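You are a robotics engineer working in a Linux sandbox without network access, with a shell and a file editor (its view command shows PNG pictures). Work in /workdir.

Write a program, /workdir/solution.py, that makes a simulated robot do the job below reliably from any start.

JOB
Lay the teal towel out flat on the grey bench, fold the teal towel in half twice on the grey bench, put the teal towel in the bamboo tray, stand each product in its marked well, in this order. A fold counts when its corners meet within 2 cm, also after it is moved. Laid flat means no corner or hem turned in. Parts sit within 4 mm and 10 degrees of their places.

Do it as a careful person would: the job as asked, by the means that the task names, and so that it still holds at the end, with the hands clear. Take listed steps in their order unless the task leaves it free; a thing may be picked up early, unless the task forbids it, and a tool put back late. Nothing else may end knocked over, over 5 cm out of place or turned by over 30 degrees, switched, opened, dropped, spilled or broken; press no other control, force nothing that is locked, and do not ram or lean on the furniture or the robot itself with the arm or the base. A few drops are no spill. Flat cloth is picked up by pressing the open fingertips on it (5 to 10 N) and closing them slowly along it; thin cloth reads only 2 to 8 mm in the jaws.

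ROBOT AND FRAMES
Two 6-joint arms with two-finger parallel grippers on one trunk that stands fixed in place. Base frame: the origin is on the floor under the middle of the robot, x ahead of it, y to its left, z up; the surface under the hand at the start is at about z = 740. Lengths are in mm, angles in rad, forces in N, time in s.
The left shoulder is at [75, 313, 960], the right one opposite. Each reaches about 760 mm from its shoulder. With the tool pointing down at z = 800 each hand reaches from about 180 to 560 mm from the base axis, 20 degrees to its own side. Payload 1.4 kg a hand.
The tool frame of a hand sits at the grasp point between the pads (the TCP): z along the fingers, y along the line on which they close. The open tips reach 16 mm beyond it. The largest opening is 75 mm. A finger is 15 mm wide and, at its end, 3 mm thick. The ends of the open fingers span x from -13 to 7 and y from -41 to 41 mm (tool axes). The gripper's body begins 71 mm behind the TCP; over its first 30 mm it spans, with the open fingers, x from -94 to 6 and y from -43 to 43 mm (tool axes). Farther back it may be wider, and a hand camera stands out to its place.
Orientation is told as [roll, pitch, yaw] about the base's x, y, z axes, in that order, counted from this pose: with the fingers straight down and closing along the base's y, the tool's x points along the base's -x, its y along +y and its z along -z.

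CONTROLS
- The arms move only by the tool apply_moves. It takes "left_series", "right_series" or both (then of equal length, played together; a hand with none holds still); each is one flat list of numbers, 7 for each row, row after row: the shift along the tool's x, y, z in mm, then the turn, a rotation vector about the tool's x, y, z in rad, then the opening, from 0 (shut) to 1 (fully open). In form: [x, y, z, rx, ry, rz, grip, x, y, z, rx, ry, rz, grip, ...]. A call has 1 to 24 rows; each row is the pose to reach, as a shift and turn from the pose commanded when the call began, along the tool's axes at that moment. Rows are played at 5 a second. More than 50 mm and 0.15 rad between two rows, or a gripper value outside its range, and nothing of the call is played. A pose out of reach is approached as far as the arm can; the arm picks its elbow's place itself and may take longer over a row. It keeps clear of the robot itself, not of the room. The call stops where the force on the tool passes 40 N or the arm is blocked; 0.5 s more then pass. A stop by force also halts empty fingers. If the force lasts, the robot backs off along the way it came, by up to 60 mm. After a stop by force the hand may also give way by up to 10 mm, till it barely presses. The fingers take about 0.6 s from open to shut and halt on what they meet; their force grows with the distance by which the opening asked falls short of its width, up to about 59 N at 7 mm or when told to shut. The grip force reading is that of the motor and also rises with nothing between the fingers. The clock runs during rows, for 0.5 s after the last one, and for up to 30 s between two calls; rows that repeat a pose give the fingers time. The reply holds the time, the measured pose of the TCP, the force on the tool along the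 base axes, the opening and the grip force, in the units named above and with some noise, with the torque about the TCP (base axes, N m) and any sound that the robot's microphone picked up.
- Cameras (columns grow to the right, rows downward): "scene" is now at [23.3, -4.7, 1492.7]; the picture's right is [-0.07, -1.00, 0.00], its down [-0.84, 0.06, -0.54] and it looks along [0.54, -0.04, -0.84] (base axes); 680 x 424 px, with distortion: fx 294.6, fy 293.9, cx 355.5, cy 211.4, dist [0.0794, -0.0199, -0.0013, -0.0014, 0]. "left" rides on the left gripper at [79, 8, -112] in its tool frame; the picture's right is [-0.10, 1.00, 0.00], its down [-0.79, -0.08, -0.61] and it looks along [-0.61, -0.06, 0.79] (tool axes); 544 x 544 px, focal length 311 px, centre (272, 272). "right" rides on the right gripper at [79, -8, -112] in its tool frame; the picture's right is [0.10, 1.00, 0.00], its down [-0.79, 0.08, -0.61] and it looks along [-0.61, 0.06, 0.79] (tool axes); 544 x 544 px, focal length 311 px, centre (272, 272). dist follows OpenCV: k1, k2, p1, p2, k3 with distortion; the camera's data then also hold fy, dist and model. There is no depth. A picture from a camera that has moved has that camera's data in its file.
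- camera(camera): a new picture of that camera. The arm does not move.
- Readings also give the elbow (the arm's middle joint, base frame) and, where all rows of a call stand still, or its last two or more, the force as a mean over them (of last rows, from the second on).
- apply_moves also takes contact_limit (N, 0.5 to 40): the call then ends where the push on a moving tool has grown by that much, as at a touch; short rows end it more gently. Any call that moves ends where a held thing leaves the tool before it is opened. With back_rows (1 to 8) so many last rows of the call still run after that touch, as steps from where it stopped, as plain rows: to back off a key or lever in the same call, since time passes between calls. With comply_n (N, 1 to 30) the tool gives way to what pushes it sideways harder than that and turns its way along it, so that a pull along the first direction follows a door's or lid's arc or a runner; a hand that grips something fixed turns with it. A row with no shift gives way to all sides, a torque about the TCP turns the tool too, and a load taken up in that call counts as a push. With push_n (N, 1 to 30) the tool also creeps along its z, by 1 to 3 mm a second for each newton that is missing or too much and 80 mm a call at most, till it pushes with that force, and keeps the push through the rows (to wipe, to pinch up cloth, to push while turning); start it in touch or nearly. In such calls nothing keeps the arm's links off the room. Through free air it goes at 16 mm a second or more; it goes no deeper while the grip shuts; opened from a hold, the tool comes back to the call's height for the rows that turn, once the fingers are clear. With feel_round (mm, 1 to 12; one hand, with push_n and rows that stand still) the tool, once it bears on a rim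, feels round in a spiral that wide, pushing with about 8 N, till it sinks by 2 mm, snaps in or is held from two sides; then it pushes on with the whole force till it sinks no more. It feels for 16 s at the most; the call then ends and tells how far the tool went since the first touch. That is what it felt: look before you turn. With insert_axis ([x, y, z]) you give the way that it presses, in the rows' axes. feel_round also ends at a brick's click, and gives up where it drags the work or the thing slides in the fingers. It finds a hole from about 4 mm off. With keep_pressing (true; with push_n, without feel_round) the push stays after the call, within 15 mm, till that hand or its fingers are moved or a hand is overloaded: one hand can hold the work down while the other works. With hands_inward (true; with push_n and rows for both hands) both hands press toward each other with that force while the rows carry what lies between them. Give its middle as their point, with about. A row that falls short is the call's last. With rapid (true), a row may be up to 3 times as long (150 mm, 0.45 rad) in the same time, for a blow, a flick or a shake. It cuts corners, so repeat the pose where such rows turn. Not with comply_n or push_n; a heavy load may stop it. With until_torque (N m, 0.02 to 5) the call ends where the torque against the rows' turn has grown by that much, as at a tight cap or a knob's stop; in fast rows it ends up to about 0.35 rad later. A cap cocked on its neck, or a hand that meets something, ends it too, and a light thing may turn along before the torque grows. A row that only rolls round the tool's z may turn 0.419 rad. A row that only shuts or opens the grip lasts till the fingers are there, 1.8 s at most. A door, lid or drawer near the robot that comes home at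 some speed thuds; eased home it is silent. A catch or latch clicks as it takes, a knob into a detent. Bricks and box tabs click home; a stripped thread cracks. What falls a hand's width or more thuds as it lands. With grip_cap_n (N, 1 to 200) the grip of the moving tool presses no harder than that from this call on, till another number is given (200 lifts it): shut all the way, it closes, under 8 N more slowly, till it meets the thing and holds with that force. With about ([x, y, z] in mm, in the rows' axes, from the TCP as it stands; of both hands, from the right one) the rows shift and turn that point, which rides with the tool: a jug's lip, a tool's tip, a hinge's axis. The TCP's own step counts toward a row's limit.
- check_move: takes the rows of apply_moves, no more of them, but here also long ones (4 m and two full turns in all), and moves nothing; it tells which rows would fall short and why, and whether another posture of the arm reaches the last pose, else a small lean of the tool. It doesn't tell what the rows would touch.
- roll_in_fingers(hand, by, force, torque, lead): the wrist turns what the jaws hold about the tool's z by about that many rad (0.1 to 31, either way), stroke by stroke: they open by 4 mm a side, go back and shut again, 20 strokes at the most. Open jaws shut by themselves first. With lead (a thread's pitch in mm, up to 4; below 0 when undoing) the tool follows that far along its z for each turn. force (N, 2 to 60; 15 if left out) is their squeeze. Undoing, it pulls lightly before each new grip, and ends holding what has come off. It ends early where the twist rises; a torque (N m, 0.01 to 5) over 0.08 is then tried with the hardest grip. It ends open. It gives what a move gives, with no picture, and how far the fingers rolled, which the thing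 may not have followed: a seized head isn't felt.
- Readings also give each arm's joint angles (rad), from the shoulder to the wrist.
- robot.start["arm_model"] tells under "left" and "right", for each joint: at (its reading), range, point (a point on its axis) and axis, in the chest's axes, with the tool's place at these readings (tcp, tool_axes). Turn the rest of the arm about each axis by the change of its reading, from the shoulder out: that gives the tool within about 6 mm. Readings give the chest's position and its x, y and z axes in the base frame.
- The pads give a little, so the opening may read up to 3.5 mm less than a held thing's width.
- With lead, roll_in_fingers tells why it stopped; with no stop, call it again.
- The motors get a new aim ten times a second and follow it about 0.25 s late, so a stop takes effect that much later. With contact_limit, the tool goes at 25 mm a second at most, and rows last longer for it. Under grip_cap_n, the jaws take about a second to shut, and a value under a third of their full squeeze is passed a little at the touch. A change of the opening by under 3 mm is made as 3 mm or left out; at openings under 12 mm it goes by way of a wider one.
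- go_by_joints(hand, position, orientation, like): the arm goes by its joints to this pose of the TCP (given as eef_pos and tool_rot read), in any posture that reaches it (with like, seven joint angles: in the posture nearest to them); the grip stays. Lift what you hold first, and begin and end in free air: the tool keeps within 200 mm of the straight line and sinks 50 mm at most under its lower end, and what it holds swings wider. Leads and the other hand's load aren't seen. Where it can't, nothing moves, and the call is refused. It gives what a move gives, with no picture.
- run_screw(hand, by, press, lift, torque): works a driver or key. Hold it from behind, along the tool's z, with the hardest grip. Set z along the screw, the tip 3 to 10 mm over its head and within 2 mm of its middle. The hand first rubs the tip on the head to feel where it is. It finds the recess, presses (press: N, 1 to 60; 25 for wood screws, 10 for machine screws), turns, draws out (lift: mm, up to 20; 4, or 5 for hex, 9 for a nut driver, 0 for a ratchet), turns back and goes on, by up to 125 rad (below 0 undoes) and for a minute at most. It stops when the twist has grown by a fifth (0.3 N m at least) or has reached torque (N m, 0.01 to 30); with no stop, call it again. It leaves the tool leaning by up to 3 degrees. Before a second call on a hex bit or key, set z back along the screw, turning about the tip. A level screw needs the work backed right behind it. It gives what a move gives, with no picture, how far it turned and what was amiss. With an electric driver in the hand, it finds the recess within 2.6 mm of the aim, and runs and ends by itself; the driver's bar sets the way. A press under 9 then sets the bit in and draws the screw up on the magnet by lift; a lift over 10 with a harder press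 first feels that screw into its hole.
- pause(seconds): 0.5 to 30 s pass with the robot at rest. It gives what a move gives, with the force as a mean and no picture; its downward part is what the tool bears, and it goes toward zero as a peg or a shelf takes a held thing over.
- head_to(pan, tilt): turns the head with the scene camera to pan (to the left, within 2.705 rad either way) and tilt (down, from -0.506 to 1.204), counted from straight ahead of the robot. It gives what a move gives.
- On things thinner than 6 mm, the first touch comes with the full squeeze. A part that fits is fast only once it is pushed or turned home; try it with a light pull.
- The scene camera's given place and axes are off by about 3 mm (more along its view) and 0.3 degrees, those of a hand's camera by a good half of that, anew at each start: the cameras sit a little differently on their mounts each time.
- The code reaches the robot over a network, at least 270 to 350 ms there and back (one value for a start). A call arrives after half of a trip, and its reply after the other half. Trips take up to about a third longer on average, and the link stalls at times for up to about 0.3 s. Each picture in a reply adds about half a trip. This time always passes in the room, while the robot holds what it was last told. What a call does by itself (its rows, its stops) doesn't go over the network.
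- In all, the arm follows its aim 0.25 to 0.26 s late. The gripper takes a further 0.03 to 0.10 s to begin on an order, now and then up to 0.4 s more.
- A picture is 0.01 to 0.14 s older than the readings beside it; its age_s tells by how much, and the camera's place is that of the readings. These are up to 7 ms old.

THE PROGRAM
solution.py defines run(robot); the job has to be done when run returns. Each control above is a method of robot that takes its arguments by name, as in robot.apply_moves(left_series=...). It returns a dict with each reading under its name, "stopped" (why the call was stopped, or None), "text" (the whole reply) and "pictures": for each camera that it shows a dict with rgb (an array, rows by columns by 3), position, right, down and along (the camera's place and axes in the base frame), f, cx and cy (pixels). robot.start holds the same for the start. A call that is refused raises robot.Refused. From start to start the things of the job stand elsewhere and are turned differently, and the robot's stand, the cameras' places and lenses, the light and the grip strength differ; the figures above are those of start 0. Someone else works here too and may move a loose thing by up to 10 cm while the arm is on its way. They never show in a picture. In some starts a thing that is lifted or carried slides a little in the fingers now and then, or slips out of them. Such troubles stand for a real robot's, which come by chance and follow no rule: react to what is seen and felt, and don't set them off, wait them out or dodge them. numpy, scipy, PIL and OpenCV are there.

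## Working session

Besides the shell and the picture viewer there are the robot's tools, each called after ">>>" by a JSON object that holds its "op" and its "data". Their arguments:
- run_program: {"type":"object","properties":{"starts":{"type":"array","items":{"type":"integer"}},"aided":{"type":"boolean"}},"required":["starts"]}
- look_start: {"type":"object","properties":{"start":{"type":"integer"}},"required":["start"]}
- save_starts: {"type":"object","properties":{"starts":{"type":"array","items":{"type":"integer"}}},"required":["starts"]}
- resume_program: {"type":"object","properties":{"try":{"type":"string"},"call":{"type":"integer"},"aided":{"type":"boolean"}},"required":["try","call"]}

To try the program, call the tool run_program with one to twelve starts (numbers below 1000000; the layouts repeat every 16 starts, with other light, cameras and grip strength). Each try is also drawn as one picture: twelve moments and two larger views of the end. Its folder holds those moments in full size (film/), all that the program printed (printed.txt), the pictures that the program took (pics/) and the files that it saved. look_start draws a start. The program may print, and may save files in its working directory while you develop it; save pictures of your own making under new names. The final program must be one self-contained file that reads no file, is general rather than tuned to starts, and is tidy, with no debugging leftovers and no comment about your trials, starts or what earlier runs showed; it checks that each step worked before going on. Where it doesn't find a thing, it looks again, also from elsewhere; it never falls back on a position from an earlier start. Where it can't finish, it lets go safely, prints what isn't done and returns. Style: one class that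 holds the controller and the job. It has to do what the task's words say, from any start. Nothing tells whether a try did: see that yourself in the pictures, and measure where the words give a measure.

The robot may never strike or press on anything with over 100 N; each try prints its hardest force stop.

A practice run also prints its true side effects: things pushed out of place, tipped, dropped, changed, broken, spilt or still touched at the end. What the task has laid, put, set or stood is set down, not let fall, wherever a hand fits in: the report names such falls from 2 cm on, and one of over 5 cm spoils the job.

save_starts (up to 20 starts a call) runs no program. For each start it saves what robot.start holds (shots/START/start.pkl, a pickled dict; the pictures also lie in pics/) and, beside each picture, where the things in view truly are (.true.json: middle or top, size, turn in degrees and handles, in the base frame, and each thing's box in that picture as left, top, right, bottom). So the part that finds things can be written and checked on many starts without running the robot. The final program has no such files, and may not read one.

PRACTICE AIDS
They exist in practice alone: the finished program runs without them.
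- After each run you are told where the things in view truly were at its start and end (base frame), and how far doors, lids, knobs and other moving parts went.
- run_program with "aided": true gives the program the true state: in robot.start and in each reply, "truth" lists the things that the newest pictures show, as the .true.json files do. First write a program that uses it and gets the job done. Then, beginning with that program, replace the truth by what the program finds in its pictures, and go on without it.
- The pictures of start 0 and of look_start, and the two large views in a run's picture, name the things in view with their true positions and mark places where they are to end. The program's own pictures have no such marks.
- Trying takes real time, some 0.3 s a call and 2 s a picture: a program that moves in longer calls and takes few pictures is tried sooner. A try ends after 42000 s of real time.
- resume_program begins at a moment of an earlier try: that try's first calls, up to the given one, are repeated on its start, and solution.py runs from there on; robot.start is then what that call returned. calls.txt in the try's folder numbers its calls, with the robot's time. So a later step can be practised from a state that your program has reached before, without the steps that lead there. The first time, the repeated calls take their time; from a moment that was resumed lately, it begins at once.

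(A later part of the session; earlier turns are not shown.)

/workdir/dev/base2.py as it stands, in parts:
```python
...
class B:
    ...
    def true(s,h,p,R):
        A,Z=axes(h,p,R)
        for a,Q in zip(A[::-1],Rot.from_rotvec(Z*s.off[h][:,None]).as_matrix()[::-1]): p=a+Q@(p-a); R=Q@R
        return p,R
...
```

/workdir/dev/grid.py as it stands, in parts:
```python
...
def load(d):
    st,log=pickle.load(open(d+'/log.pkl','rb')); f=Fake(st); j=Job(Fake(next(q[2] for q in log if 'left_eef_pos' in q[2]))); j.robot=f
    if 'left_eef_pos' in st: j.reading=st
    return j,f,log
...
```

```bash
cd /workdir && cat src/c_see.py src/d_towel.py
```

```text
    # -------------------------------------------------------------- pictures

    def look(self, camera):
        """A new picture, white-balanced on the bench, with the camera's true place."""
        picture = self.robot.camera(camera=camera)["pictures"][camera]
        view = {
            "camera": camera,
            "given": (np.array(picture["position"], float),
                      np.array([picture[axis] for axis in ("right", "down", "along")], float).T),
            "focal": np.array([picture["f"], picture.get("fy", picture["f"])]),
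            "centre": np.array([picture["cx"], picture["cy"]]) - 0.5,
            "dist": picture.get("dist", [0] * 5),
            "slack": np.zeros(6),
        }
        rgb = np.asarray(picture["rgb"], "f4")
        clear = np.ones(rgb.shape[:2], "u1")
        if camera in HANDS:
            view["read"] = self.read_pose(camera)
        self.aim_camera(view)
        for hand in HANDS:
            for part in self.arm_parts(hand, hand == camera):
                if hand == camera or ((part - view["eye"]) @ view["axes"][:, 2]).min() > 20:
                    cv2.fillConvexPoly(clear, cv2.convexHull(project(view, part).astype("i4")), 0)
        view["clear"] = clear.astype("f4")
        pixels = project(view, ground(200, 900, -500, 500, BENCH, 8))
        colours = sample(rgb, pixels)[sample(view["clear"], pixels) > 0.99]
        if len(colours) < 20:
            colours = rgb.reshape(-1, 3)
        darkest = colours.min(1)
        view["rgb"] = rgb / np.median(colours[darkest >= 0.8 * np.percentile(darkest, 95)], 0).clip(20)
        return view

    def overlook(self):
        """A picture of the whole bench with the hands out of the way."""
        self.park()
        return self.look("scene")

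    def arm_parts(self, hand, own_view):
        """Points whose convex hulls cover the arm; for its own camera only the gripper."""
        p, R = self.pose(hand)
        half = self.gap(hand) / 2
        parts = [[(x, y, z) for x in (12, -96) for y in (-46, 46) for z in (-66, -130)]]
        for side in (-1, 1):
            parts.append([(x, side * (half + y), 17) for x in (6, -8) for y in (-2, 4)]
                         + [(x, side * (half + y), z) for x in (12, -82) for y in (-2, 27) for z in (-48, -72)])
        parts = [np.array(part) @ R.T + p for part in parts]
        if not own_view:
            joints = [*arm_joints(hand, p, R)[0][1:5], R @ [-44, 0, -110] + p]
            links = [(*pair, 48) for pair in zip(joints, joints[1:])] + [(joints[3], R @ [92, 0, -115] + p, 24)]
            ball = unit(np.indices((3, 3, 3)).reshape(3, -1).T - 1.0)
            parts += [np.r_[a + radius * ball, b + radius * ball] for a, b, radius in links]
        return parts

    def aim_camera(self, view):
        """Set the view's eye and axes from its given place and the calibration, and for a hand its true pose."""
        eye, axes = view["given"]
        camera = view["camera"]
        mount = self.mounts[camera]
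        if camera in HANDS:
            p, R = view["read"]
            true_p, true_R = self.true_pose(camera, p, R)
            eye, axes = true_p + true_R @ R.T @ (eye - p), true_R @ R.T @ axes
        view["eye"] = eye + axes @ mount[:3] + view["slack"][:3]
        view["axes"] = turn(view["slack"][3:]) @ axes @ turn(mount[3:])
        if camera in HANDS:
            swing = turn(view["slack"][3:])
            view["tool"] = eye + view["slack"][:3] + swing @ (true_p - eye), swing @ true_R

    # -------------------------------------------------------------- fitting edge models to pictures

    def match_edges(self, view, name, span):
        """Search span pixels to each side of a thing's expected edges; gives points, pixels and directions."""
        candidates, normals, contrast, coarse = EDGES[name]
        if view["camera"] == "scene":
            span = min(span, 4)
        pose = self.things[name]
        candidates, normals = placed(pose, candidates), placed((0, 0, pose[2]), normals)
        spots = project(view, candidates)
        along = project(view, candidates[:, 0] + 0.1 * np.cross(UP, normals)) - spots[:, 0]
        across = unit(along[:, ::-1] * [1, -1])
        across *= np.sign(((project(view, candidates[:, 0] + 0.1 * normals) - spots[:, 0]) * across).sum(1))[:, None]
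        rows = np.arange(len(spots))
        outermost = (spots * across[:, None]).sum(2).argmax(1)
        points, spots = candidates[rows, outermost], spots[rows, outermost]

        step = max(0.5, span / 20)
        offsets = np.arange(-span - 3 * step, span + 3.1 * step, step)
        pixels = spots[:, None] + offsets[:, None] * across[:, None]
        level = (sample(cv2.GaussianBlur(view["rgb"] ** 2, (0, 0), 1.4 * step), pixels) * contrast[:, None]).sum(2)
        clear = sample(view["clear"], pixels) > 0.99
        rise = (level[:, 4:] - level[:, :-4]) * (clear[:, 4:] & clear[:, :-4])
        offsets = offsets[2:-2]
        before, peak, after = rise[:, :-2], rise[:, 1:-1], rise[:, 2:]
        strong = (peak >= before) & (peak > after) & (peak > 0.05) & (before > 0) & (after > 0)
        best = (strong * np.minimum(peak, 0.3) * (1 - 0.5 * (offsets[1:-1] / span) ** 2)).argmax(1)
        before, peak, after = before[rows, best], peak[rows, best], after[rows, best]
        shift = offsets[best + 1] + step / 2 * (before - after) / np.minimum(before - 2 * peak + after, -1e-6)
        visible = clear[:, len(offsets) // 2 + 2] & (coarse | (span <= 8))
        if name == "bench" and view["camera"] == "scene":
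            visible &= normals[:, 0] > -0.5  # the robot's own deck hides the near edge
        found = visible & strong[rows, best]
        return points[found], (spots + shift[:, None] * across)[found], across[found], visible.sum()

    def fit(self, views, names, spans, calibrate=(), still=False, slack=1.0):
        """Fit the named things' edges to the views, by moving the things (unless they are still), each view's
        camera within its slack, and the cameras to calibrate. Gives each view's share of edges that match."""
        hands = [hand for hand in HANDS if hand in calibrate]
        blocks = {name: (self.things[name], np.array([30, 30, 10]) * (1e-5 if still else 1)) for name in names}
        for i, view in enumerate(views):
            blocks[i] = view["slack"], slack * np.repeat([1, 0.003], 3)
        for camera in calibrate:
            blocks["mount", camera] = self.mounts[camera], np.repeat([1.2, 0.002] if camera in HANDS else [2, 0.003], 3)
        for hand in hands:
            blocks["joints", hand] = self.errors[hand], [0.02, 0.05, 0.06, 0.07, 0.04, 0.04] + [0.015] * 4
        ends = np.cumsum([len(values) for values, _ in blocks.values()])
        columns = {key: slice(end - len(blocks[key][0]), end) for key, end in zip(blocks, ends)}
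        prior = np.diag(1 / np.concatenate([sigma for _, sigma in blocks.values()]) ** 2)
        for hand in hands:  # the joints' errors mostly cancel out at the fingertips
            p = np.array([400, 300 * SIDE[hand], 780])
            pivots, axes, shares, _ = arm_joints(hand, p, facing())
            shift = np.cross(axes, p - pivots).T @ shares / 5
            prior[columns["joints", hand], columns["joints", hand]] += shift.T @ shift
        counts = np.zeros((len(views), len(names), 2))
        for span in spans:
            matches = {(i, name): self.match_edges(view, name, span) for i, view in enumerate(views) for name in names}
            for _ in range(3):
                system = prior.copy()
                slope = prior @ np.concatenate([values * (key not in names) for key, (values, _) in blocks.items()])
                steps = {name: self.things[name].copy() for name in names}
                for (i, name), (points, pixels, across, visible) in matches.items():
                    error, rows = self.edge_errors(views[i], i, name, points, pixels, across, calibrate)
                    jacobian = np.zeros((len(error), len(prior)))
                    for key, part in rows.items():
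                        jacobian[:, columns[key]] = part
                    weight = (1 + (error / (0.3 * span)) ** 2) ** -2 / (0.6 * span) ** 2
                    system += jacobian.T @ (jacobian * weight[:, None])
                    slope += jacobian.T @ (weight * error)
                    counts[i, names.index(name)] = (abs(error) < 1).sum(), visible
                change = np.linalg.solve(system, -slope)
                for key, (values, _) in blocks.items():
                    values += change[columns[key]]
                for view in views:
                    self.aim_camera(view)
                for (i, name), (points, *rest) in matches.items():
                    own = placed((0, 0, -steps[name][2]), points - at_height(steps[name], 0))
                    matches[i, name] = placed(self.things[name], own), *rest
        return counts[..., 0].sum(1) / np.maximum(counts[..., 1].sum(1), 40)

    def lock_on(self, view, names):
        """A first guess at an arm's errors: of several tries, the one whose edges fit its picture best."""
        hand, best = view["camera"], (-1, None)
        for pitch in np.radians([0, -3, 3]):
            for side in np.radians([0, -2.5, 2.5]):
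                self.errors[hand][:] = np.r_[-0.45 * side, 0.7 * pitch, -0.9 * pitch, 1.2 * pitch, side, np.zeros(5)]
                self.mounts[hand][:] = view["slack"][:] = 0
                self.aim_camera(view)
                share = self.fit([view], names, (24, 14, 8, 5, 3), [hand], still=True)[0]
                if share > best[0]:
                    best = share, self.errors[hand].copy()
        self.errors[hand][:] = best[1]
        self.mounts[hand][:] = view["slack"][:] = 0
        self.aim_camera(view)
        return best[0]

    def edge_errors(self, view, index, name, points, pixels, across, calibrate):
        """How far the points lie from their edges, in pixels, and how that changes with each block of unknowns."""
        error, *nudged = (((project(view, points + d) - pixels) * across).sum(1)
                          for d in np.vstack([np.zeros(3), 0.01 * np.eye(3)]))
        push = (np.array(nudged) - error).T / 0.01
        twist = np.cross(points - view["eye"], push)
        spin = np.radians(np.cross(points - at_height(self.things[name], 0), push)[:, 2])
        rows = {name: np.c_[push[:, :2], spin], index: -np.c_[push, twist]}
        camera = view["camera"]
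        if camera in calibrate:
            rows["mount", camera] = -np.c_[push @ view["axes"], twist @ view["axes"]]
            if camera in HANDS:
                pivots, axes, shares, _ = arm_joints(camera, *view["read"])
                rows["joints", camera] = -(np.cross(points[:, None] - pivots, push[:, None]) * axes).sum(2) @ shares
        return error, rows

    # -------------------------------------------------------------- finding the furniture

    def find_bench(self, view):
        """The bench's pose, from its far edge and its two side edges."""
        grid = ground(450, 1400, -1000, 1000, BENCH, 4)
        grey = sample(view["rgb"], project(view, grid)).min(2) > 0.5
        grey = cv2.morphologyEx(grey.astype("u1"), cv2.MORPH_OPEN, np.ones((9, 9)))
        outline = max(cv2.findContours(grey, cv2.RETR_EXTERNAL, cv2.CHAIN_APPROX_NONE)[0], key=cv2.contourArea)[:, 0]
        outline = grid[outline[:, 1], outline[:, 0]]
        best = (0, None)
        for yaw in np.arange(-20, 20.5, 0.5):
            x, y, _ = placed((0, 0, -yaw), outline).T
            xs, ys = np.arange(400, 800, 4), np.arange(-300, 300, 4)
            far = (abs(x - 425 - xs[:, None]) < 8).sum(1)
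            sides = (abs(abs(y - ys[:, None]) - 595) < 8).sum(1)
            if far.max() + sides.max() > best[0]:
                centre = placed((0, 0, yaw), [xs[far.argmax()], ys[sides.argmax()], 0])
                best = far.max() + sides.max(), np.array([centre[0], centre[1], yaw])
        return best[1]

    def find_wooden(self, view, name):
        """The pose of the tray or the caddy that fits a level view of the bench best, and how well it fits."""
        scale = 0.4

        def detail(rgb):
            log = np.log(rgb.astype("f4") + 0.06)
            layers = np.dstack([log.mean(2), 1.5 * (log[..., 0] - log[..., 1]), 1.5 * (log[..., 2] - log[..., 1])])
            wide = 12 if name == "caddy" else 30
            return cv2.GaussianBlur(layers, (0, 0), 2 * scale) - cv2.GaussianBlur(layers, (0, 0), wide * scale)

        grid = ground(100, 1000, -750, 650, CADDY_TOP, 1 / scale)
        level = detail(sample(view["rgb"], project(view, grid), 0.8))
        size = 270 if name == "caddy" else 370
        patch = ground(-size / 2, size / 2, -size / 2, size / 2, 0, 1 / scale)
        best = (0, None)
        for yaw in range(0, 360 if name == "caddy" else 90, 5):
            x, y, _ = np.moveaxis(placed((0, 0, -yaw), patch), -1, 0)
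            model = np.full(patch.shape, 0.9)
            model[(abs(x) < 100) & (abs(y) < 65) if name == "caddy" else np.maximum(abs(x), abs(y)) < 120] = WOOD
            for well_x, well_y, radius, colour in WELLS.values() if name == "caddy" else ():
                model[np.hypot(x - well_x, y - well_y) < radius] = WOOD / 2
                model[(abs(x - well_x) < 25.5) & (abs(y - label_row(well_y)) < 6)] = colour
            _, score, _, (column, row) = cv2.minMaxLoc(cv2.matchTemplate(level, detail(model), cv2.TM_CCORR_NORMED))
            if score > best[0]:
                best = score, np.array([*(grid[row, column, :2] + size / 2), yaw], float)
        return best[1], best[0]

    # -------------------------------------------------------------- calibrating

    def viewpoint(self, hand, target, distance, yaw=0, tilt=20, roll=0):
        """A pose from which the hand's camera sees the target clear of the fingers; yaw counts from the arm."""
        R = facing(bearing(target - arm_base(hand)) + yaw, tilt, roll)
        return target - R @ (distance * np.array([-0.22, 0, 0.975]) + [79, 8 * SIDE[hand], -112]), R

    def survey(self):
        """Find the bench, the tray and the caddy in the scene camera's picture."""
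        view = self.look("scene")
        self.things.setdefault("bench", self.find_bench(view))
        for name in ("tray", "caddy"):
            self.things[name], score = self.find_wooden(view, name)
            if score < 0.3:
                raise Unfinished(f"the {name} isn't to be seen")
        self.fit([view], FURNITURE, (4, 4, 2))
        return view

    def calibrate(self):
        """Measure both arms' errors and the cameras' mounts from a few pictures of the furniture."""
        self.park()
        views = [self.survey()]
        targets = {"left": at_height(self.things["caddy"], 760), "right": at_height(self.things["tray"], 760)}
        angles = {"left": [(340, 0, 35, 0), (280, -60, 20, 30), (280, 60, 20, -30)],
                  "right": [(330, 0, 10, 0), (300, 80, 10, -20), (320, -40, 20, 20)]}
        for i in range(3):
            self.travel({hand: self.viewpoint(hand, targets[hand], *angles[hand][i]) for hand in HANDS})
            for hand in HANDS:
                views.append(self.look(hand))
                if i == 0:
                    self.lock_on(views[-1], FURNITURE)
        return self.fit(views, FURNITURE, (14, 8, 5, 3, 2, 2), HANDS + ("scene",))

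    # -------------------------------------------------------------- seeing the towel

    def towel_outline(self, view, z=CLOTH - 1, folded=False):
        """The towel's outline at height z, anticlockwise in steps of 1 mm, and which of it is in plain view."""
        light = cv2.GaussianBlur(view["rgb"], (0, 0), 0.7) ** 2
        grid = ground(160, 900, -680, 520, z, 1.0)
        pixels = project(view, grid)
        red, green, blue = np.moveaxis(sample(light, pixels), -1, 0)
        clear = sample(view["clear"], pixels) > 0.99
        teal, sheen = ((green > ratio * red + 0.01) & (blue > 0.53 * green) & (blue < 1.4 * green) & clear
                       for ratio in (1.75, 1.2 if folded else 1.75))
        teal = cv2.morphologyEx(teal.astype("u1"), cv2.MORPH_OPEN, np.ones((3, 3)))
        teal = cv2.morphologyEx(teal, cv2.MORPH_CLOSE, np.ones((41, 41))) & sheen  # cloth seen aslant looks pale
        outlines = cv2.findContours(teal, cv2.RETR_EXTERNAL, cv2.CHAIN_APPROX_NONE)[0]
        if not outlines or max(map(cv2.contourArea, outlines)) < 400:
            return None, None
        cells = max(outlines, key=cv2.contourArea)[::-1, 0]
        plain = cv2.erode(clear.astype("u1"), np.ones((7, 7)))[cells[:, 1], cells[:, 0]]
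        points = gaussian_filter1d(grid[cells[:, 1], cells[:, 0]], 1.5, axis=0, mode="wrap")
        run = np.r_[0, np.linalg.norm(np.diff(points, axis=0), axis=1).cumsum()]
        steps = np.arange(0, run[-1])
        return np.array([np.interp(steps, run, column) for column in points.T]).T, np.interp(steps, run, plain) > 0.5

    def towel_corners(self, view, z=CLOTH - 1, folded=False):
        """The outline's corners as (point, inward bearing, merit), the most like a free corner of the towel first."""
        outline, plain = self.towel_outline(view, z, folded)
        if outline is None:
            return []
        ahead, behind = (unit(np.roll(outline, n, 0) - outline) for n in (-18, 18))
        bend = np.degrees(np.arctan2(np.cross(ahead, behind)[:, 2], (ahead * behind).sum(1))) % 360
        corners = []
        for i in np.flatnonzero((bend == minimum_filter1d(bend, 25, mode="wrap")) & (bend < 140)):
            sides, lengths = [], []
            for way in (1, -1):
                index = (i + way * np.arange(5, 70)) % len(outline)
                seen = outline[index[:np.r_[plain[index], False].argmin()]]
                if len(seen) >= 10:
                    middle = seen[:20].mean(0)
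                    along = np.linalg.svd(seen[:20] - middle)[2][0]
                    along *= np.sign(along @ (middle - outline[i]))
                    sides.append((middle, along))
                    lengths.append(np.r_[abs(np.cross(along, seen - middle)[:, 2]) < 3, False].argmin())
            if len(sides) == 2:
                (a, u), (b, v) = sides
                angle = (bearing(v) - bearing(u)) % 360
                point = a + u * np.cross(b - a, v)[2] / np.cross(u, v)[2] if 30 < angle < 150 else outline[i]
                blunt = np.linalg.norm(outline - point, axis=1).min()
                merit = min(lengths) / 2 - 0.7 * max(0, abs(angle - 90) - 8) - 5 * max(0, blunt - 3)
                corners.append((point if blunt < 8 else outline[i], bearing(u) + angle / 2, merit))
        return sorted(corners, key=lambda corner: -corner[2])

    def towel_quad(self, view, layers=1):
        """The outline's four outermost points (near right, far right, far left, near left), the lengths of the
        sides that start at them, and the outline's share of the open towel's area."""
        outline, _ = self.towel_outline(view, BENCH + 4 * min(layers, 3))
        if outline is None:
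            raise Unfinished("the towel isn't to be seen")
        angle = (cv2.minAreaRect(outline[:, :2].astype("f4"))[2] + 45) % 90 - 45
        quad = np.array([outline[(outline @ heading(angle + a)).argmax()] for a in (-135, -45, 45, 135)])
        sides = np.linalg.norm(quad - np.roll(quad, -1, 0), axis=1)
        return quad, sides, cv2.contourArea(outline[:, :2].astype("f4")) / TOWEL ** 2

    def towel_end(self, view, near, outward, across, height):
        """Where the towel's side, seen from beside it, ends in the outward direction; None if not near the point.
        The end is measured in a plane that faces the camera, so that its height matters little."""
        outline, plain = self.towel_outline(view, BENCH + 2, True)
        if outline is None:
            return None
        axes, origin = np.array([outward, across, UP]), at_height(near, BENCH)
        points, eye = (outline - origin) @ axes.T, axes @ (view["eye"] - origin)
        end = 0
        for window in (70, 32):
            side = points[abs(points[:, 0] - end + window) < window / 2, 1].min(initial=99)
            sight = np.array([0, side - eye[1], height - eye[2]])
            profile = eye + (points - eye) * ((sight @ sight) / ((points - eye) @ sight))[:, None]
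            reach = np.where(np.hypot(profile[:, 1] - side, profile[:, 2] - height) < 16, profile[:, 0], -999)
            end = reach.max()
        return near + end * outward + side * across if np.hypot(end, side) < 60 and plain[reach.argmax()] else None
```

```bash
cd /workdir && cat src/e_cloth.py; cat dev/x10.py dev/dbg.py dev/build.py
```

```text
    # -------------------------------------------------------------- handling the towel

    def find_lane(self, view):
        """The middle of the free strip of bench between the tray and the goods."""
        grid = ground(200, 520, -500, 450, BENCH + 8, 2)
        pixels = project(view, grid)
        red, green, blue = np.moveaxis(sample(view["rgb"], pixels), -1, 0)
        taken = (red > 1.5 * blue + 0.1) & (sample(view["clear"], pixels) > 0.99)
        ys = np.r_[-500, grid[taken.sum(1) > 2, 0, 1], 450]
        widest = (np.diff(ys) * (ys[:-1] < self.things["bench"][1]) * (ys[1:] > self.things["bench"][1])).argmax()
        margin = min(175, np.diff(ys)[widest] / 2)
        return np.clip(-60, ys[widest] + margin, ys[widest + 1] - margin)

    def pinch_pose(self, hand, point, yaws):
        """The tool's orientation, of these yaws, for a pinch at a point, and its merit; below zero it won't do."""
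        options = [(min(self.room(hand, *by_tips(point + lift * UP, facing(yaw, tilt))) for lift in (-10, 70))
                    - 2, yaw, tilt) for yaw in yaws for tilt in (0, 10, -10, 20, -20, 30, -30, 40)]
        room, yaw, tilt = max(options, key=lambda o: min(o[0], 8) - abs(o[2]) / 10 - 3 * yaws.index(o[1]))
        return facing(yaw, tilt), room

    def press(self, spots, opening, depth=14):
        """Set the fingertips down on the cloth, each hand at its (point, rotation), and press with some 8 N."""
        self.move({hand: [by_tips(p + 14 * UP, R)] for hand, (p, R) in spots.items()}, opening=opening)
        self.move({hand: [by_tips(p + at_height(p - self.tips(hand), -depth), R)] for hand, (p, R) in spots.items()},
                  step=8)

    def pinch(self, spots, opening, depth=14, sweeps=None):
        """Press the open fingers on the cloth and close them slowly along it."""
        self.press(spots, opening, depth)
        pressed = {hand: self.aim(hand) for hand in spots}
        for _ in range(4):
            gaps = {hand: [*np.linspace(self.opening[hand], min(13, self.opening[hand]), 10)[1:], 0, 0] for hand in spots}
            if self.play({hand: [(p - 0.6 * (i % 2) * UP + (sweeps[hand] * (opening - max(gap, 6)) / 2 if sweeps else 0), R, gap) for i, gap in enumerate(gaps[hand])]
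                          for hand, (p, R) in pressed.items()}):
                break
            self.opening.update({hand: self.gap(hand) * (self.gap(hand) > 13) for hand in spots})
            self.move({hand: [pose] for hand, pose in pressed.items()}, step=8)

    def holds(self, hand):
        return self.opening[hand] == 0 and self.gap(hand) > 1.2

    def set_opening(self, hands, opening):
        self.play({hand: [(*self.aim(hand), opening)] for hand in hands})

    def rise(self, hands, by=50):
        """Lift the hands, also where a first call ends because the fingers turn out to be empty."""
        tops = [{hand: (self.tips(hand) + by * UP, self.aim(hand)[1]) for hand in hands}]
        return self.carry(tops, step=25, rest=0) or self.carry(tops, step=25, rest=0)

    def drape(self, stations, **options):
        """Carry the cloth through stations. Tells whether the hands got there and still hold it."""
        return self.carry(stations, **options) and all(self.holds(hand) for hand in stations[0])

    def let_go(self, hands=HANDS, opening=45):
        self.set_opening(hands, opening)
        self.rise(hands, 60)
        self.park(hands)

    def take_corner(self, hand, corner, grips):
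        """Pinch a corner, seen as (point, inward bearing, merit), and lift it a little. Gives the grip that held."""
        point, inward, _ = corner
        for attempt, (inset, aside, twist, opening) in enumerate(grips):
            def spot():
                place = point + inset * heading(inward) - aside * SIDE[hand] * heading(inward + 90)
                return place, *self.pinch_pose(hand, place, [inward + twist * SIDE[hand]])

            place, R, room = spot()
            if room < 0:
                continue
            if self.pose(hand)[0][2] < 830:
                self.move({hand: [by_tips(place + 75 * UP, R)]}, opening=OPEN)
            else:
                self.travel({hand: by_tips(place + 75 * UP, R)}, opening=OPEN)
            near = [c for c in self.towel_corners(self.look(hand))
                    if np.linalg.norm(c[0] - point) < 25 and abs(wrapped(c[1] - inward)) < 30]
            if not near:
                return None
            point, inward, _ = near[0]
            self.pinch({hand: spot()[:2]}, opening)
            self.rise([hand], 45)
            if self.holds(hand):
                return twist
        return None

    def spread(self, corners, shake):
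        """Take the towel by two corners, let it hang and lay it down again; with shake it first hangs by one."""
        first = max(corners, key=lambda c: c[2] - abs(wrapped(c[1] - 10)) / 12)
        flip = 180 * (abs(wrapped(first[1] - 35)) > 100)
        twists = {"right": self.take_corner("right", first, [(24, 0, flip, 42), (33, 0, flip, 50), (40, 0, flip, 62)])}
        if twists["right"] is None:
            return self.let_go(["right"])
        way = [(300, -110, 845, 38, 0), (305, -169, 795, 60, 25)]
        if shake:
            spot = self.tips("right")
            way[:1] = [(spot[0], spot[1] - self.lane, 900, 30, 10), (470, 30, 1100, 45, 45), (420, -20, 960, 50, 25)]
        held = self.drape([{"right": (np.array([x, self.lane + y, z]), facing(yaw, tilt))}
                           for x, y, z, yaw, tilt in way], step=30)

        def adjacent(corner):
            """How much a corner looks like the other end of a hem that leads to the right hand."""
            hem = self.tips("right") - corner[0]
            twist = wrapped(corner[1] - bearing(hem))
            return (corner[2] - 0.4 * min(abs(twist - 45), abs(twist + 45) + 15)
                    - max(0, abs(np.linalg.norm(hem) - 265) - 45) / 3)

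        second = max(self.towel_corners(self.look("scene")), key=adjacent, default=None) if held else None
        if second:
            flip = 180 * (abs(wrapped(second[1] + 35)) > 100)
            grips = [(28, 14, 45, 42), (28, 14, 45, 46), (33, 0, 0, 54)] if not flip else [(26, 0, 180, 44)] * 2
            twists["left"] = self.take_corner("left", second, grips)
        if twists.get("left") is None:
            self.carry([{"right": (at_height(self.tips("right"), CLOTH + 10), self.aim("right")[1])}], step=20)
            return self.let_go()
        half = np.clip(np.linalg.norm(self.tips("left") - self.tips("right")) / 2 - 3, 105, 130)

        def hem(x, z, reach):
            return {hand: (np.array([x, self.lane + half * SIDE[hand], z]),
                           leaning(leaning(facing((twists[hand] % 180 * 0.9 - 52) * SIDE[hand]), -90 * SIDE[hand], 17),
                                   0, reach)) for hand in HANDS}

        self.carry([hem(330, 880, 10), hem(450, 1025, 25), hem(530, 1045, 38)], step=30)
        self.lay_down([hem(440, 890, 20), hem(325, 778, 5), hem(275, 757, -5), hem(250, 753, -12), hem(250, 741, -12)])

    def lay_down(self, stations):
        """Lay the hanging towel down along stations, also if one hand has lost it, and let go."""
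        if not self.carry(stations, step=20):
            self.carry(stations[1:], step=20)
        self.let_go()

    def redrape(self, quad):
        """Lift the towel by its far corners till it hangs, and lay it down away from the robot."""
        across = unit(quad[2] - quad[1])
        along = np.cross(UP, across)
        holding = self.take_edge({"right": (quad[1], along, across), "left": (quad[2], along, -across)}, 1)
        if holding is None:
            return self.let_go()
        half = (TOWEL - sum(inset for inset, _ in holding.values())) / 2 - 6

        def hem(x, z):
            return {hand: (np.array([x, self.lane + half * SIDE[hand], z]), facing(-90 * SIDE[hand])) for hand in HANDS}

        self.carry([hem(470, 830), hem(370, 1030), hem(275, 1050)], step=30)
        self.lay_down([hem(330, 920), hem(440, 800), hem(495, 762), hem(505, 750)])

    def smooth(self, quad):
        """Draw the two near corners towards the robot and apart, with the shut fingers pressing on them."""
        spots, ends = {}, {}
        for hand, corner in (("right", quad[0]), ("left", quad[3])):
            R = leaning(leaning(facing(-60 * SIDE[hand]), -90 * SIDE[hand], 10), 0, -8)
            spots[hand] = corner + 28 * unit(quad.mean(0) - corner), R
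            ends[hand] = by_tips((225, self.lane + 141 * SIDE[hand], CLOTH - 13), R)
        if self.travel({hand: by_tips(p + 50 * UP, R) for hand, (p, R) in spots.items()}, opening=0):
            self.press(spots, 0, 12)
            self.move({hand: [pose] for hand, pose in ends.items()}, step=10)
            self.rise(HANDS, 60)

    def lay_flat(self):
        """Get the towel to lie flat in the lane, with four free corners. Gives those."""
        smoothed = spreads = redrapes = 0
        for _ in range(20):
            view = self.overlook()
            quad, sides, area = self.towel_quad(view)
            corners = self.towel_corners(view)
            free = [any(np.linalg.norm(point - q) < 15 and abs(wrapped(inward - bearing(quad.mean(0) - q))) < 25
                        and merit > 0 for point, inward, merit in corners) for q in quad]
            self.robot.p('FLAT', round(area, 3), sides.round(), free, quad[[0, 3], :2].round().tolist())
            in_lane = (abs(quad[[0, 3], :2] - [(220, self.lane - 157), (220, self.lane + 157)]) < 35).all()
            if area > 0.955 and all(free) and sides.min() > 290 and in_lane:
                return quad
            if area > 0.85 and smoothed < 1 + all(free):
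                smoothed += 1
                self.smooth(quad)
                continue
            smoothed = 0
            if area > 0.6 and free[1] and free[2] and min(sides[3], 290) < sides[1] < 335 and redrapes <= spreads:
                self.redrape(quad)
                redrapes += 1
            elif corners:
                self.spread(corners, spreads > 0 and area < 0.7)
                spreads += 1
        raise Unfinished("the towel won't lie flat")

    def take_edge(self, grips, layers):
        """Pinch and raise corners that lie in so many layers; a grip is (corner, along, across), two directions into
        the cloth, and the fingers close along the first. Gives each hand's way across and its tilt, or None."""
        back, across_by, opening, roll, least_tilt = PINCHES[layers]
        holding = {}

        def spot(hand, height):
            corner, along, across = grips[hand]
            point = at_height(corner + back * along + across_by * across, BENCH + 4.5 * layers)
            for tilt in range(least_tilt, 41, 5):
                R = leaning(facing(bearing(across), tilt), bearing(along), roll)
                if self.room(hand, *by_tips(point, R)) > 3:
                    break
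            return point + height * UP, R

        if not self.travel(self.station({hand: spot(hand, 60) for hand in grips}), opening=OPEN):
            return None
        for _ in range(3):
            empty = [hand for hand in grips if hand not in holding]
            for hand in empty:
                corner, along, across = grips[hand]
                grips[hand] = self.towel_end(self.look(hand), corner, -along, across, 4.5 * layers), along, across
                if grips[hand][0] is None:
                    return None
            poses = {hand: self.eased(hand, *spot(hand, 0)) for hand in empty}
            self.pinch({hand: (p + TIP * R[:, 2], R) for hand, (p, R) in poses.items()}, opening,
                       14 + 4 * (layers == 4), {hand: grips[hand][1] for hand in empty})
            taken = {hand: ((self.tips(hand) - grips[hand][0]) @ grips[hand][2],
                            np.degrees(np.arcsin(poses[hand][1][:, 2] @ grips[hand][2]))) for hand in empty}
            self.rise(empty, 28)
            holding.update({hand: taken[hand] for hand in empty if self.holds(hand)})
            if len(holding) == len(grips):
                return holding
            self.shift([hand for hand in empty if hand not in holding], 30 * UP, opening=OPEN)
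            back, opening, roll = back + 2, opening + 6, roll + 3
        return None

    def fold(self, quad, layers):
        """Fold the far edge onto the near one. Tells whether the hands held it all the way."""
        along = unit(quad[0] + quad[3] - quad[1] - quad[2])
        across = {hand: SIDE[hand] * np.cross(UP, along) for hand in HANDS}
        holding = self.take_edge({"right": (quad[1], along, across["right"]),
                                  "left": (quad[2], along, across["left"])}, layers)
        if holding is None:
            self.let_go()
            return False
        drawn = max(0, 315 - quad[[0, 3], 0].mean())  # the rising hands draw the towel off the robot
        ends = {"right": quad[0] - drawn * along, "left": quad[3] - drawn * along}
        span = np.linalg.norm(self.tips("left") - self.tips("right"))

        def station(before, height, trail):
            tips = {hand: at_height(ends[hand] - (short + before) * along + (holding[hand][0] + inwards) * across[hand],
                                    BENCH + 7 * layers + height) for hand, (short, inwards) in FOLDS[layers].items()}
            strain = max(0, np.linalg.norm(tips["left"] - tips["right"]) - span - 4)
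            return {hand: (tips[hand] + strain / 2 * across[hand],
                           leaning(facing(bearing(across[hand]), holding[hand][1]), bearing(-along), trail))
                    for hand in HANDS}

        # The way down is steep, so that the flap doesn't drag the towel along, and ends with the hem lying flat.
        held = True
        for way in ([(165, 80, 0), (145, 152, 0), (112, 120, 0), (77, 92, 10), (47, 64, 20)], [(25, 40, 30)],
                    [(11, 22, 38), (0, 9, 40)]):
            if not self.drape([station(*place) for place in way], step=12):
                held = False
                self.carry([station(25, 40, 20), station(0, 12, 30)], step=12)
                break
            for hand in HANDS:
                corner = self.towel_end(self.look(hand), ends[hand], along, across[hand], 4.5 * layers)
                if corner is not None:
                    ends[hand] = corner
                    self.robot.p('W', hand, corner, None, (self.tips(hand) - corner).round(), np.round(holding[hand]))
        aside = {hand: self.aim(hand)[1][:, 1] * np.sign(self.aim(hand)[1][2, 1]) for hand in HANDS}
        self.play({hand: [(*self.aim(hand, (gap - 5) / 2 * aside[hand]), gap) for gap in (12, 20, 28, 36, 44, 44)]
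                   for hand in HANDS})
        self.carry([station(-4, 27, 34), station(-18, 42, 26), station(-18, 90, 10)], step=10)
        return held

    def slide(self, hand, start, end):
        """Press the open fingers on the folded towel and slide it over the bench; start and end are (point, yaw)."""
        self.travel(self.station({hand: (start[0] + 45 * UP, facing(start[1]))}), opening=OPEN)
        self.press({hand: (start[0], facing(start[1]))}, OPEN, 9)
        z = self.aim(hand)[0][2] - TIP
        self.carry([{hand: (at_height(start[0] + share * (end[0] - start[0]), z),
                            facing(start[1] + share * (end[1] - start[1])))} for share in (0.25, 0.5, 0.75, 1)], step=12)
        self.rise([hand], 60)

    def put_in_tray(self, quad):
        """Take the stack by its loose edge, near the corners, and draw it over the rim into the tray."""
        along, across = unit(quad[3] - quad[0]), unit(quad[1] - quad[0])
        holding = self.take_edge({"right": (quad[0], along, across)}, 4)
        if holding is None:
            self.let_go(["right"])
            return False
        tray = self.things["tray"]
        yaw = (tray[2] + 45) % 90 - 45

        def station(back, z):
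            return {"right": (at_height(tray, z) + back * heading(yaw + 90) + (holding["right"][0] - 78) * heading(yaw),
                              leaning(facing(yaw), yaw + 90, 30))}

        ok = self.drape([{"right": (at_height(self.tips("right"), 790), self.aim("right")[1])},
                         station(110, 815), station(-30, 805), station(-55, 765)], step=12)
        self.let_go(["right"], 55)
        return ok
def tw(j,s,tag,n=1):
    v=j.overlook(); t=s.truth['teal towel']; c=np.array(t['own_corners']); q,L,a=j.towel_quad(v,n); s.mark(tag)
    L=L.astype(int).tolist()
    if tag[0]=='s': print(tag,t['lies_open'],round(a,2),int(j.reading['clock']),end=' | '); return q,a
    if tag in('f1','turned'):
        k=min(((0,1,3,2),(0,3,1,2)),key=lambda k:np.linalg.norm(c[k[0]]-c[k[1]]))
        x=[(c[k[1]]-c[k[0]]).astype(int).tolist(),(c[k[3]]-c[k[2]]).astype(int).tolist()]
    else:
        x=(c-c[3])[[2,1,0]].astype(int).tolist()+[int(np.linalg.norm(c[:,None,:2]-c[:,:2],axis=-1).max())]
    print(tag,str(x).replace(' ',''),str(L).replace(' ',''),end=' | '); return q,a
def main(j,s):
    stage=STAGE
    if not STATE:
        s.p('cal',j.calibrate().round(2).tolist(),j.things); j.lane=j.find_lane(j.overlook()); s.p('lane',j.lane); s.mark('cal')
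    if stage<1: j.lay_flat()
    if stage<2:
        q,a=tw(j,s,'smooth')
        if not j.fold(q,1): print('nofold')
    if stage<3:
        q,a=tw(j,s,'f1',2)
        if a>.6: return
        c=at_height(q.mean(0),749); a=bearing(q[2]+q[3]-q[0]-q[1])-90; j.slide('right',(c,a-10),(np.array([375,j.lane,749.]),88))
    if stage<4:
        q,a=tw(j,s,'turned',2)
        if not j.fold(q,2): print('nofold')
    q,a=tw(j,s,'f2',3)
    if a>.32: return
    if TRAY: j.put_in_tray(q); tw(j,s,'tray',4)
STAGE=0
TRAY=0

import pickle, time, traceback
np.set_printoptions(suppress=True,linewidth=220,precision=1)
class Spy:
    def __init__(s,robot): s.r=robot; s.start=robot.start; s.Refused=robot.Refused; s.log=[]; s.n=0; s.truth={}; s.job=None; s.out=open('out.txt','w'); s.states={}; s.t0=time.time()
    def p(s,*a): print(*a,file=s.out,flush=True)
    def __getattr__(s,name):
        def f(**k):
            import sys
            fr=sys._getframe(1); where=[]
            while fr and len(where)<7: where.append(fr.f_code.co_name); fr=fr.f_back
            where=[w for w in where if w not in('play','move','f','run','main','<module>','<dictcomp>','<listcomp>')][:3]
            r=getattr(s.r,name)(**k); s.n+=1; j=s.job
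            s.log.append((name,k,r,j and pickle.dumps((j.errors,j.mounts,j.things,j.products)),where,s.n))
            for t in r.get('truth',[]): s.truth[t['name']]=t
            if name=='camera':
                t={t['name']:t for t in r.get('truth',[])}.get('teal towel')
                s.p(s.n,'cam',k['camera'],'/'.join(where),*([np.array(t['own_corners']).astype(int).tolist(),t['top_z'],t['lies_open']] if t and SHOW_TOWEL else []))
            if name=='apply_moves' and j:
                old=j.reading; j.reading=r
                x=[l for l in r['text'].split('\n') if l and not l.startswith(('left_','right_','clock','chest','head','left joints','right joints'))]
                for h in HANDS:
                    if h+'_series' in k:
                        p,R=j.pose(h); q,Q=j.aim(h)
                        s.p(s.n,r['clock'],'/'.join(where),h[0],'tips',j.tips(h),'err',p-q,np.degrees(rotvec(R@Q.T)),'F',r[h+'_contact_force'],'gap',r[h+'_finger_gap'])
                if x: s.p('     >>',x)
                j.reading=old
            return r
        return f
    def mark(s,tag):
        j=s.job; s.states[tag]=(s.n,pickle.dumps({k:v for k,v in j.__dict__.items() if k!='robot'})); s.p('==== MARK',tag,s.n,j.reading.get('clock'),round(time.time()-s.t0))
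    def save(s):
        pickle.dump((s.start,s.log),open('log.pkl','wb')); pickle.dump(s.states,open('states.pkl','wb'))
SHOW_TOWEL=True
def run(robot):
    spy=Spy(robot); global STATE; STATE=None
    if STATES and robot.start.get('clock',1)>0:
        def far(st):
            r=pickle.loads(st[1])['reading']
            if 'left_eef_pos' in robot.start: return sum(np.abs(np.array(r[k])-robot.start[k]).sum() for k in('left_eef_pos','right_eef_pos','clock'))
            return np.abs(np.array(next(iter(robot.start['pictures'].values()))['position'])-pickle.loads(st[1]).get('_eye',0)).sum()
        STATE=min(STATES,key=far); spy.p('RESUME',STATE[2],far(STATE),list(robot.start)[:8])
    if STATE:
        j=Job.__new__(Job); j.__dict__.update(pickle.loads(STATE[1])); j.robot=spy; spy.n=STATE[0]
    else: j=Job(spy)
    spy.job=j
    try: main(j,spy)
    except Exception as e: print('EXC',repr(e)[:150]); spy.p(traceback.format_exc())
    spy.save()
"build.py EXPERIMENT [RUNPREFIX MARK] -> solution.py"
import sys,glob,pickle
src=''.join(open(f).read() for f in sorted(glob.glob('/workdir/src/*.py')))
if len(sys.argv)>1:
    S=[]
    for pre,mark in zip(sys.argv[2::2],sys.argv[3::2]):
        for d in sorted(glob.glob(f'/workdir/runs/{pre}*')):
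            try: st=pickle.load(open(d+'/states.pkl','rb')).get(mark)
            except Exception: continue
            if st:
                calls={int(l.split()[0]):l for l in open(d+'/calls.txt') if l[0].isdigit()}; n=st[0]
                while 'camera' in calls.get(n,''): n-=1
                S.append((n,st[1],d.split('/')[-1])); print(d.split('/')[-1],n,end='; ')
    src+=f'\nSTATES={S!r}\n'+open('/workdir/dev/dbg.py').read()+open(f'/workdir/dev/{sys.argv[1]}.py').read()
compile(src,'s','exec'); open('/workdir/solution.py','w').write(src)
```

View /workdir/start0/pics/000_scene.png

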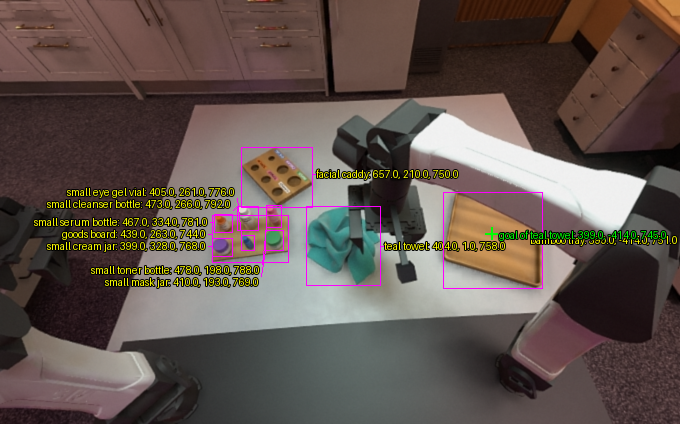

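```bash
cd /workdir && ls shots/0 shots/0/pics; python3 -c "
import json
for t in json.load(open('shots/0/pics/000_scene.true.json')) if True else []:
    print(t)
" 2>&1 | cut -c1-700; cat dev/off.py dev/lay.py dev/grid.py
```

```text
shots/0:
pics
start.pkl

shots/0/pics:
000_left.json
000_left.png
000_left.true.json
000_right.json
000_right.png
000_right.true.json
000_scene.json
000_scene.png
000_scene.true.json
time_s
things
"offline access to logged pictures"
import pickle,sys,glob,time,os
import numpy as np
np.set_printoptions(suppress=True,linewidth=200,precision=2)
exec(''.join(open(f).read() for f in sorted(glob.glob('/workdir/src/*.py'))))
class Fake:
    def __init__(s,st): s.start=st
    def camera(s,camera): return s.nxt
def views_of(run,job=None):
    st,log=pickle.load(open(f'/workdir/runs/{run}/log.pkl','rb')); f=Fake(st); j=job or Job(f if 'left_eef_pos' in st else Fake(next(q[2] for q in log if 'left_eef_pos' in q[2]))); j.robot=f; V=[]; T={}
    for i,(n,k,r,*_) in enumerate(log):
        if 'left_eef_pos' in r: j.reading=r
        if n=='camera':
            f.nxt=r; v=j.look(k['camera']); v['n']=i+1; v['truth']={t['name']:t for t in r.get('truth',[])}; V.append(v); T.update(v['truth'])
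    return j,V,T
def show(v,k=1):
    im=(v['rgb'][...,::-1]*190).clip(0,255).astype('u1')
    return cv2.resize(im,None,fx=k,fy=k,interpolation=cv2.INTER_CUBIC) if k!=1 else im.copy()
def sheet(ims,W=4,f='/workdir/tmp/a.png',S=None):
    if S: ims=[cv2.resize(i,(S,S*i.shape[0]//i.shape[1]),interpolation=cv2.INTER_AREA) for i in ims]
    h=max(i.shape[0] for i in ims); w=max(i.shape[1] for i in ims)
    ims=[cv2.copyMakeBorder(i,0,h-i.shape[0],0,w-i.shape[1],0) for i in ims]
    while len(ims)%W: ims.append(ims[0]*0)
    cv2.imwrite(f,np.vstack([np.hstack(ims[i:i+W]) for i in range(0,len(ims),W)]))
import json,glob,numpy as np
def things(s):
    f=glob.glob(f'/workdir/shots/{s}/pics/*scene*.true.json')[0]
    T={}
    for f in glob.glob(f'/workdir/shots/{s}/pics/*.true.json'):
        for t in json.load(open(f))['things']: T[t['name']]=t
    if 'facial tray' in T: t=T['facial tray']; T['bamboo tray']=dict(centre=t['top'],size=[240,240],yaw=t['yaw'])
    return T
def poly(t):
    a=np.radians(t['yaw']); R=np.array([[np.cos(a),-np.sin(a)],[np.sin(a),np.cos(a)]])
    return np.array([[1,1],[-1,1],[-1,-1],[1,-1]])*np.array(t['size'][:2])/2@R.T+t['centre'][:2]
"grid.py RUN what[,what] : rectified scene pictures of all starts of a run; what = index into the scene views"
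exec(open('/workdir/dev/off.py').read())
def load(d):
    st,log=pickle.load(open(d+'/log.pkl','rb')); f=Fake(st); j=Job(Fake(next(q[2] for q in log if 'left_eef_pos' in q[2]))); j.robot=f
    if 'left_eef_pos' in st: j.reading=st
    return j,f,log
def views(d,cams=('scene','left','right'),sel=None):
    j,f,log=load(d); V=[]
    for n,k,r,state,where,i in log:
        if 'left_eef_pos' in r: j.reading=r
        if n=='camera' and k['camera'] in cams and (sel is None or sel(i,where)):
            j.errors,j.mounts,j.things,j.products=pickle.loads(state); f.nxt=r; v=j.look(k['camera']); v.update(n=i,where=where,truth={t['name']:t for t in r.get('truth',[])},reading=j.reading,state=state); V.append(v)
    return j,V
def level(v,box=(160,620,-290,170),lane=0,k=1.):
    g=ground(box[0],box[1],box[2]+lane,box[3]+lane,744,k); im=(sample(v['rgb'],project(v,g))[...,::-1]*190).clip(0,255).astype('u1'); im=np.rot90(im.transpose(1,0,2),2).copy()
    px=lambda q:(int(im.shape[1]-1-(q[1]-g[0,0,1])/k),int(im.shape[0]-1-(q[0]-g[0,0,0])/k))
    for q in v['truth'].get('teal towel',{}).get('own_corners',[]): cv2.circle(im,px(q),3,(0,0,255),-1)
    return im,px
if __name__=='__main__':
    ims=[]; idx=[int(a) for a in sys.argv[2].split(',')]
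    for d in sorted(glob.glob(f'/workdir/runs/{sys.argv[1]}*')):
        j,V=views(d,('scene',))
        for i in idx:
            if -len(V)<=i<len(V):
                v=V[i]; t=v['truth'].get('teal towel'); y=t['centre'][1]+60 if t else 0; im,_=level(v,lane=y)
                cv2.putText(im,f"{d.split('start')[1]} #{v['n']} {t and t['lies_open']}",(4,22),0,.8,(0,0,0),2); ims.append(im)
    sheet(ims,int(sys.argv[3]) if len(sys.argv)>3 else 4,S=int(sys.argv[4]) if len(sys.argv)>4 else 300)
```

```bash
cd /workdir && python3 -c "
import json
for t in json.load(open('shots/0/pics/000_scene.true.json'))['things']:
    print(t)
" 2>&1 | cut -c1-900; ls runs | tail -12; ls runs/$(ls runs | tail -1)
```

```text
{'name': 'teal towel', 'centre': [404.0, 1.0, 758.0], 'corners': [[280.0, -23.0, 743.0], [403.0, -98.0, 743.0], [527.0, -9.0, 743.0], [370.0, 110.0, 743.0]], 'top_z': 801.0, 'own_corners': [[280.0, -23.0, 743.0], [403.0, -98.0, 743.0], [526.0, -28.0, 743.0], [370.0, 110.0, 743.0]], 'lies_open': 0.35, 'box': [306, 206, 380, 285]}
{'name': 'grey bench', 'top': [600.0, -55.0, 740.0], 'size': [1190.0, 850.0], 'yaw': -90.0}
{'name': 'facial tray', 'top': [399.0, -414.0, 745.0], 'size': [228.0, 228.0], 'yaw': -112.0}
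{'name': 'facial caddy', 'centre': [657.0, 210.0, 750.0], 'size': [200.0, 130.0, 20.0], 'yaw': 38.0, 'tilt': 0, 'foot_top_z': [740.0, 760.0], 'box': [241, 147, 312, 207]}
{'name': 'small cleanser bottle', 'centre': [473.0, 266.0, 792.0], 'size': [32.0, 32.0, 88.0], 'yaw': -85.0, 'tilt': 0, 'foot_top_z': [748.0, 836.0], 'box': [237, 206, 258, 230]}
{'name': 'small toner bottle', 'centre': [478.0, 198.0, 788.0], 'size': [28.0, 28.0, 80.0], 'yaw': -85.0, 'tilt': 0, 'foot_top_z': [748.0, 828.0], 'box': [266, 205, 281, 227]}
{'name': 'small serum bottle', 'centre': [467.0, 334.0, 781.0], 'size': [24.0, 24.0, 66.0], 'yaw': -85.0, 'tilt': 0, 'foot_top_z': [748.0, 814.0], 'box': [214, 214, 232, 232]}
{'name': 'small mask jar', 'centre': [410.0, 193.0, 769.0], 'size': [42.0, 42.0, 42.0], 'yaw': -85.0, 'tilt': 0, 'foot_top_z': [748.0, 790.0], 'box': [265, 230, 283, 250]}
{'name': 'small cream jar', 'centre': [399.0, 328.0, 768.0], 'size': [36.0, 36.0, 40.0], 'yaw': -85.0, 'tilt': 0, 'foot_top_z': [748.0, 788.0], 'box': [212, 238, 232, 256]}
{'name': 'small eye gel vial', 'centre': [405.0, 261.0, 776.0], 'size': [19.0, 19.0, 56.0], 'yaw': -85.0, 'tilt': 0, 'foot_top_z': [748.0, 804.0], 'box': [241, 235, 254, 250]}
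{'name': 'goods board', 'centre': [439.0, 263.0, 744.0], 'size': [200.0, 120.0, 8.0], 'yaw': -85.0, 'tilt': 0, 'foot_top_z': [740.0, 748.0], 'box': [212, 215, 288, 262]}
{'name': 'bamboo tray', 'centre': [399.0, -414.0, 751.0], 'size': [240.0, 240.0, 22.0], 'yaw': -112.0, 'tilt': 0, 'foot_top_z': [740.0, 762.0], 'box': [443, 192, 542, 288]}
043_start28
043_start31
043_start32
043_start33
043_start35
043_start45
044_start28
044_start31
044_start32
044_start33
044_start35
044_start45
calls.txt
film
film.png
log.pkl
out.txt
pics
printed.txt
solution.py
states.pkl
```

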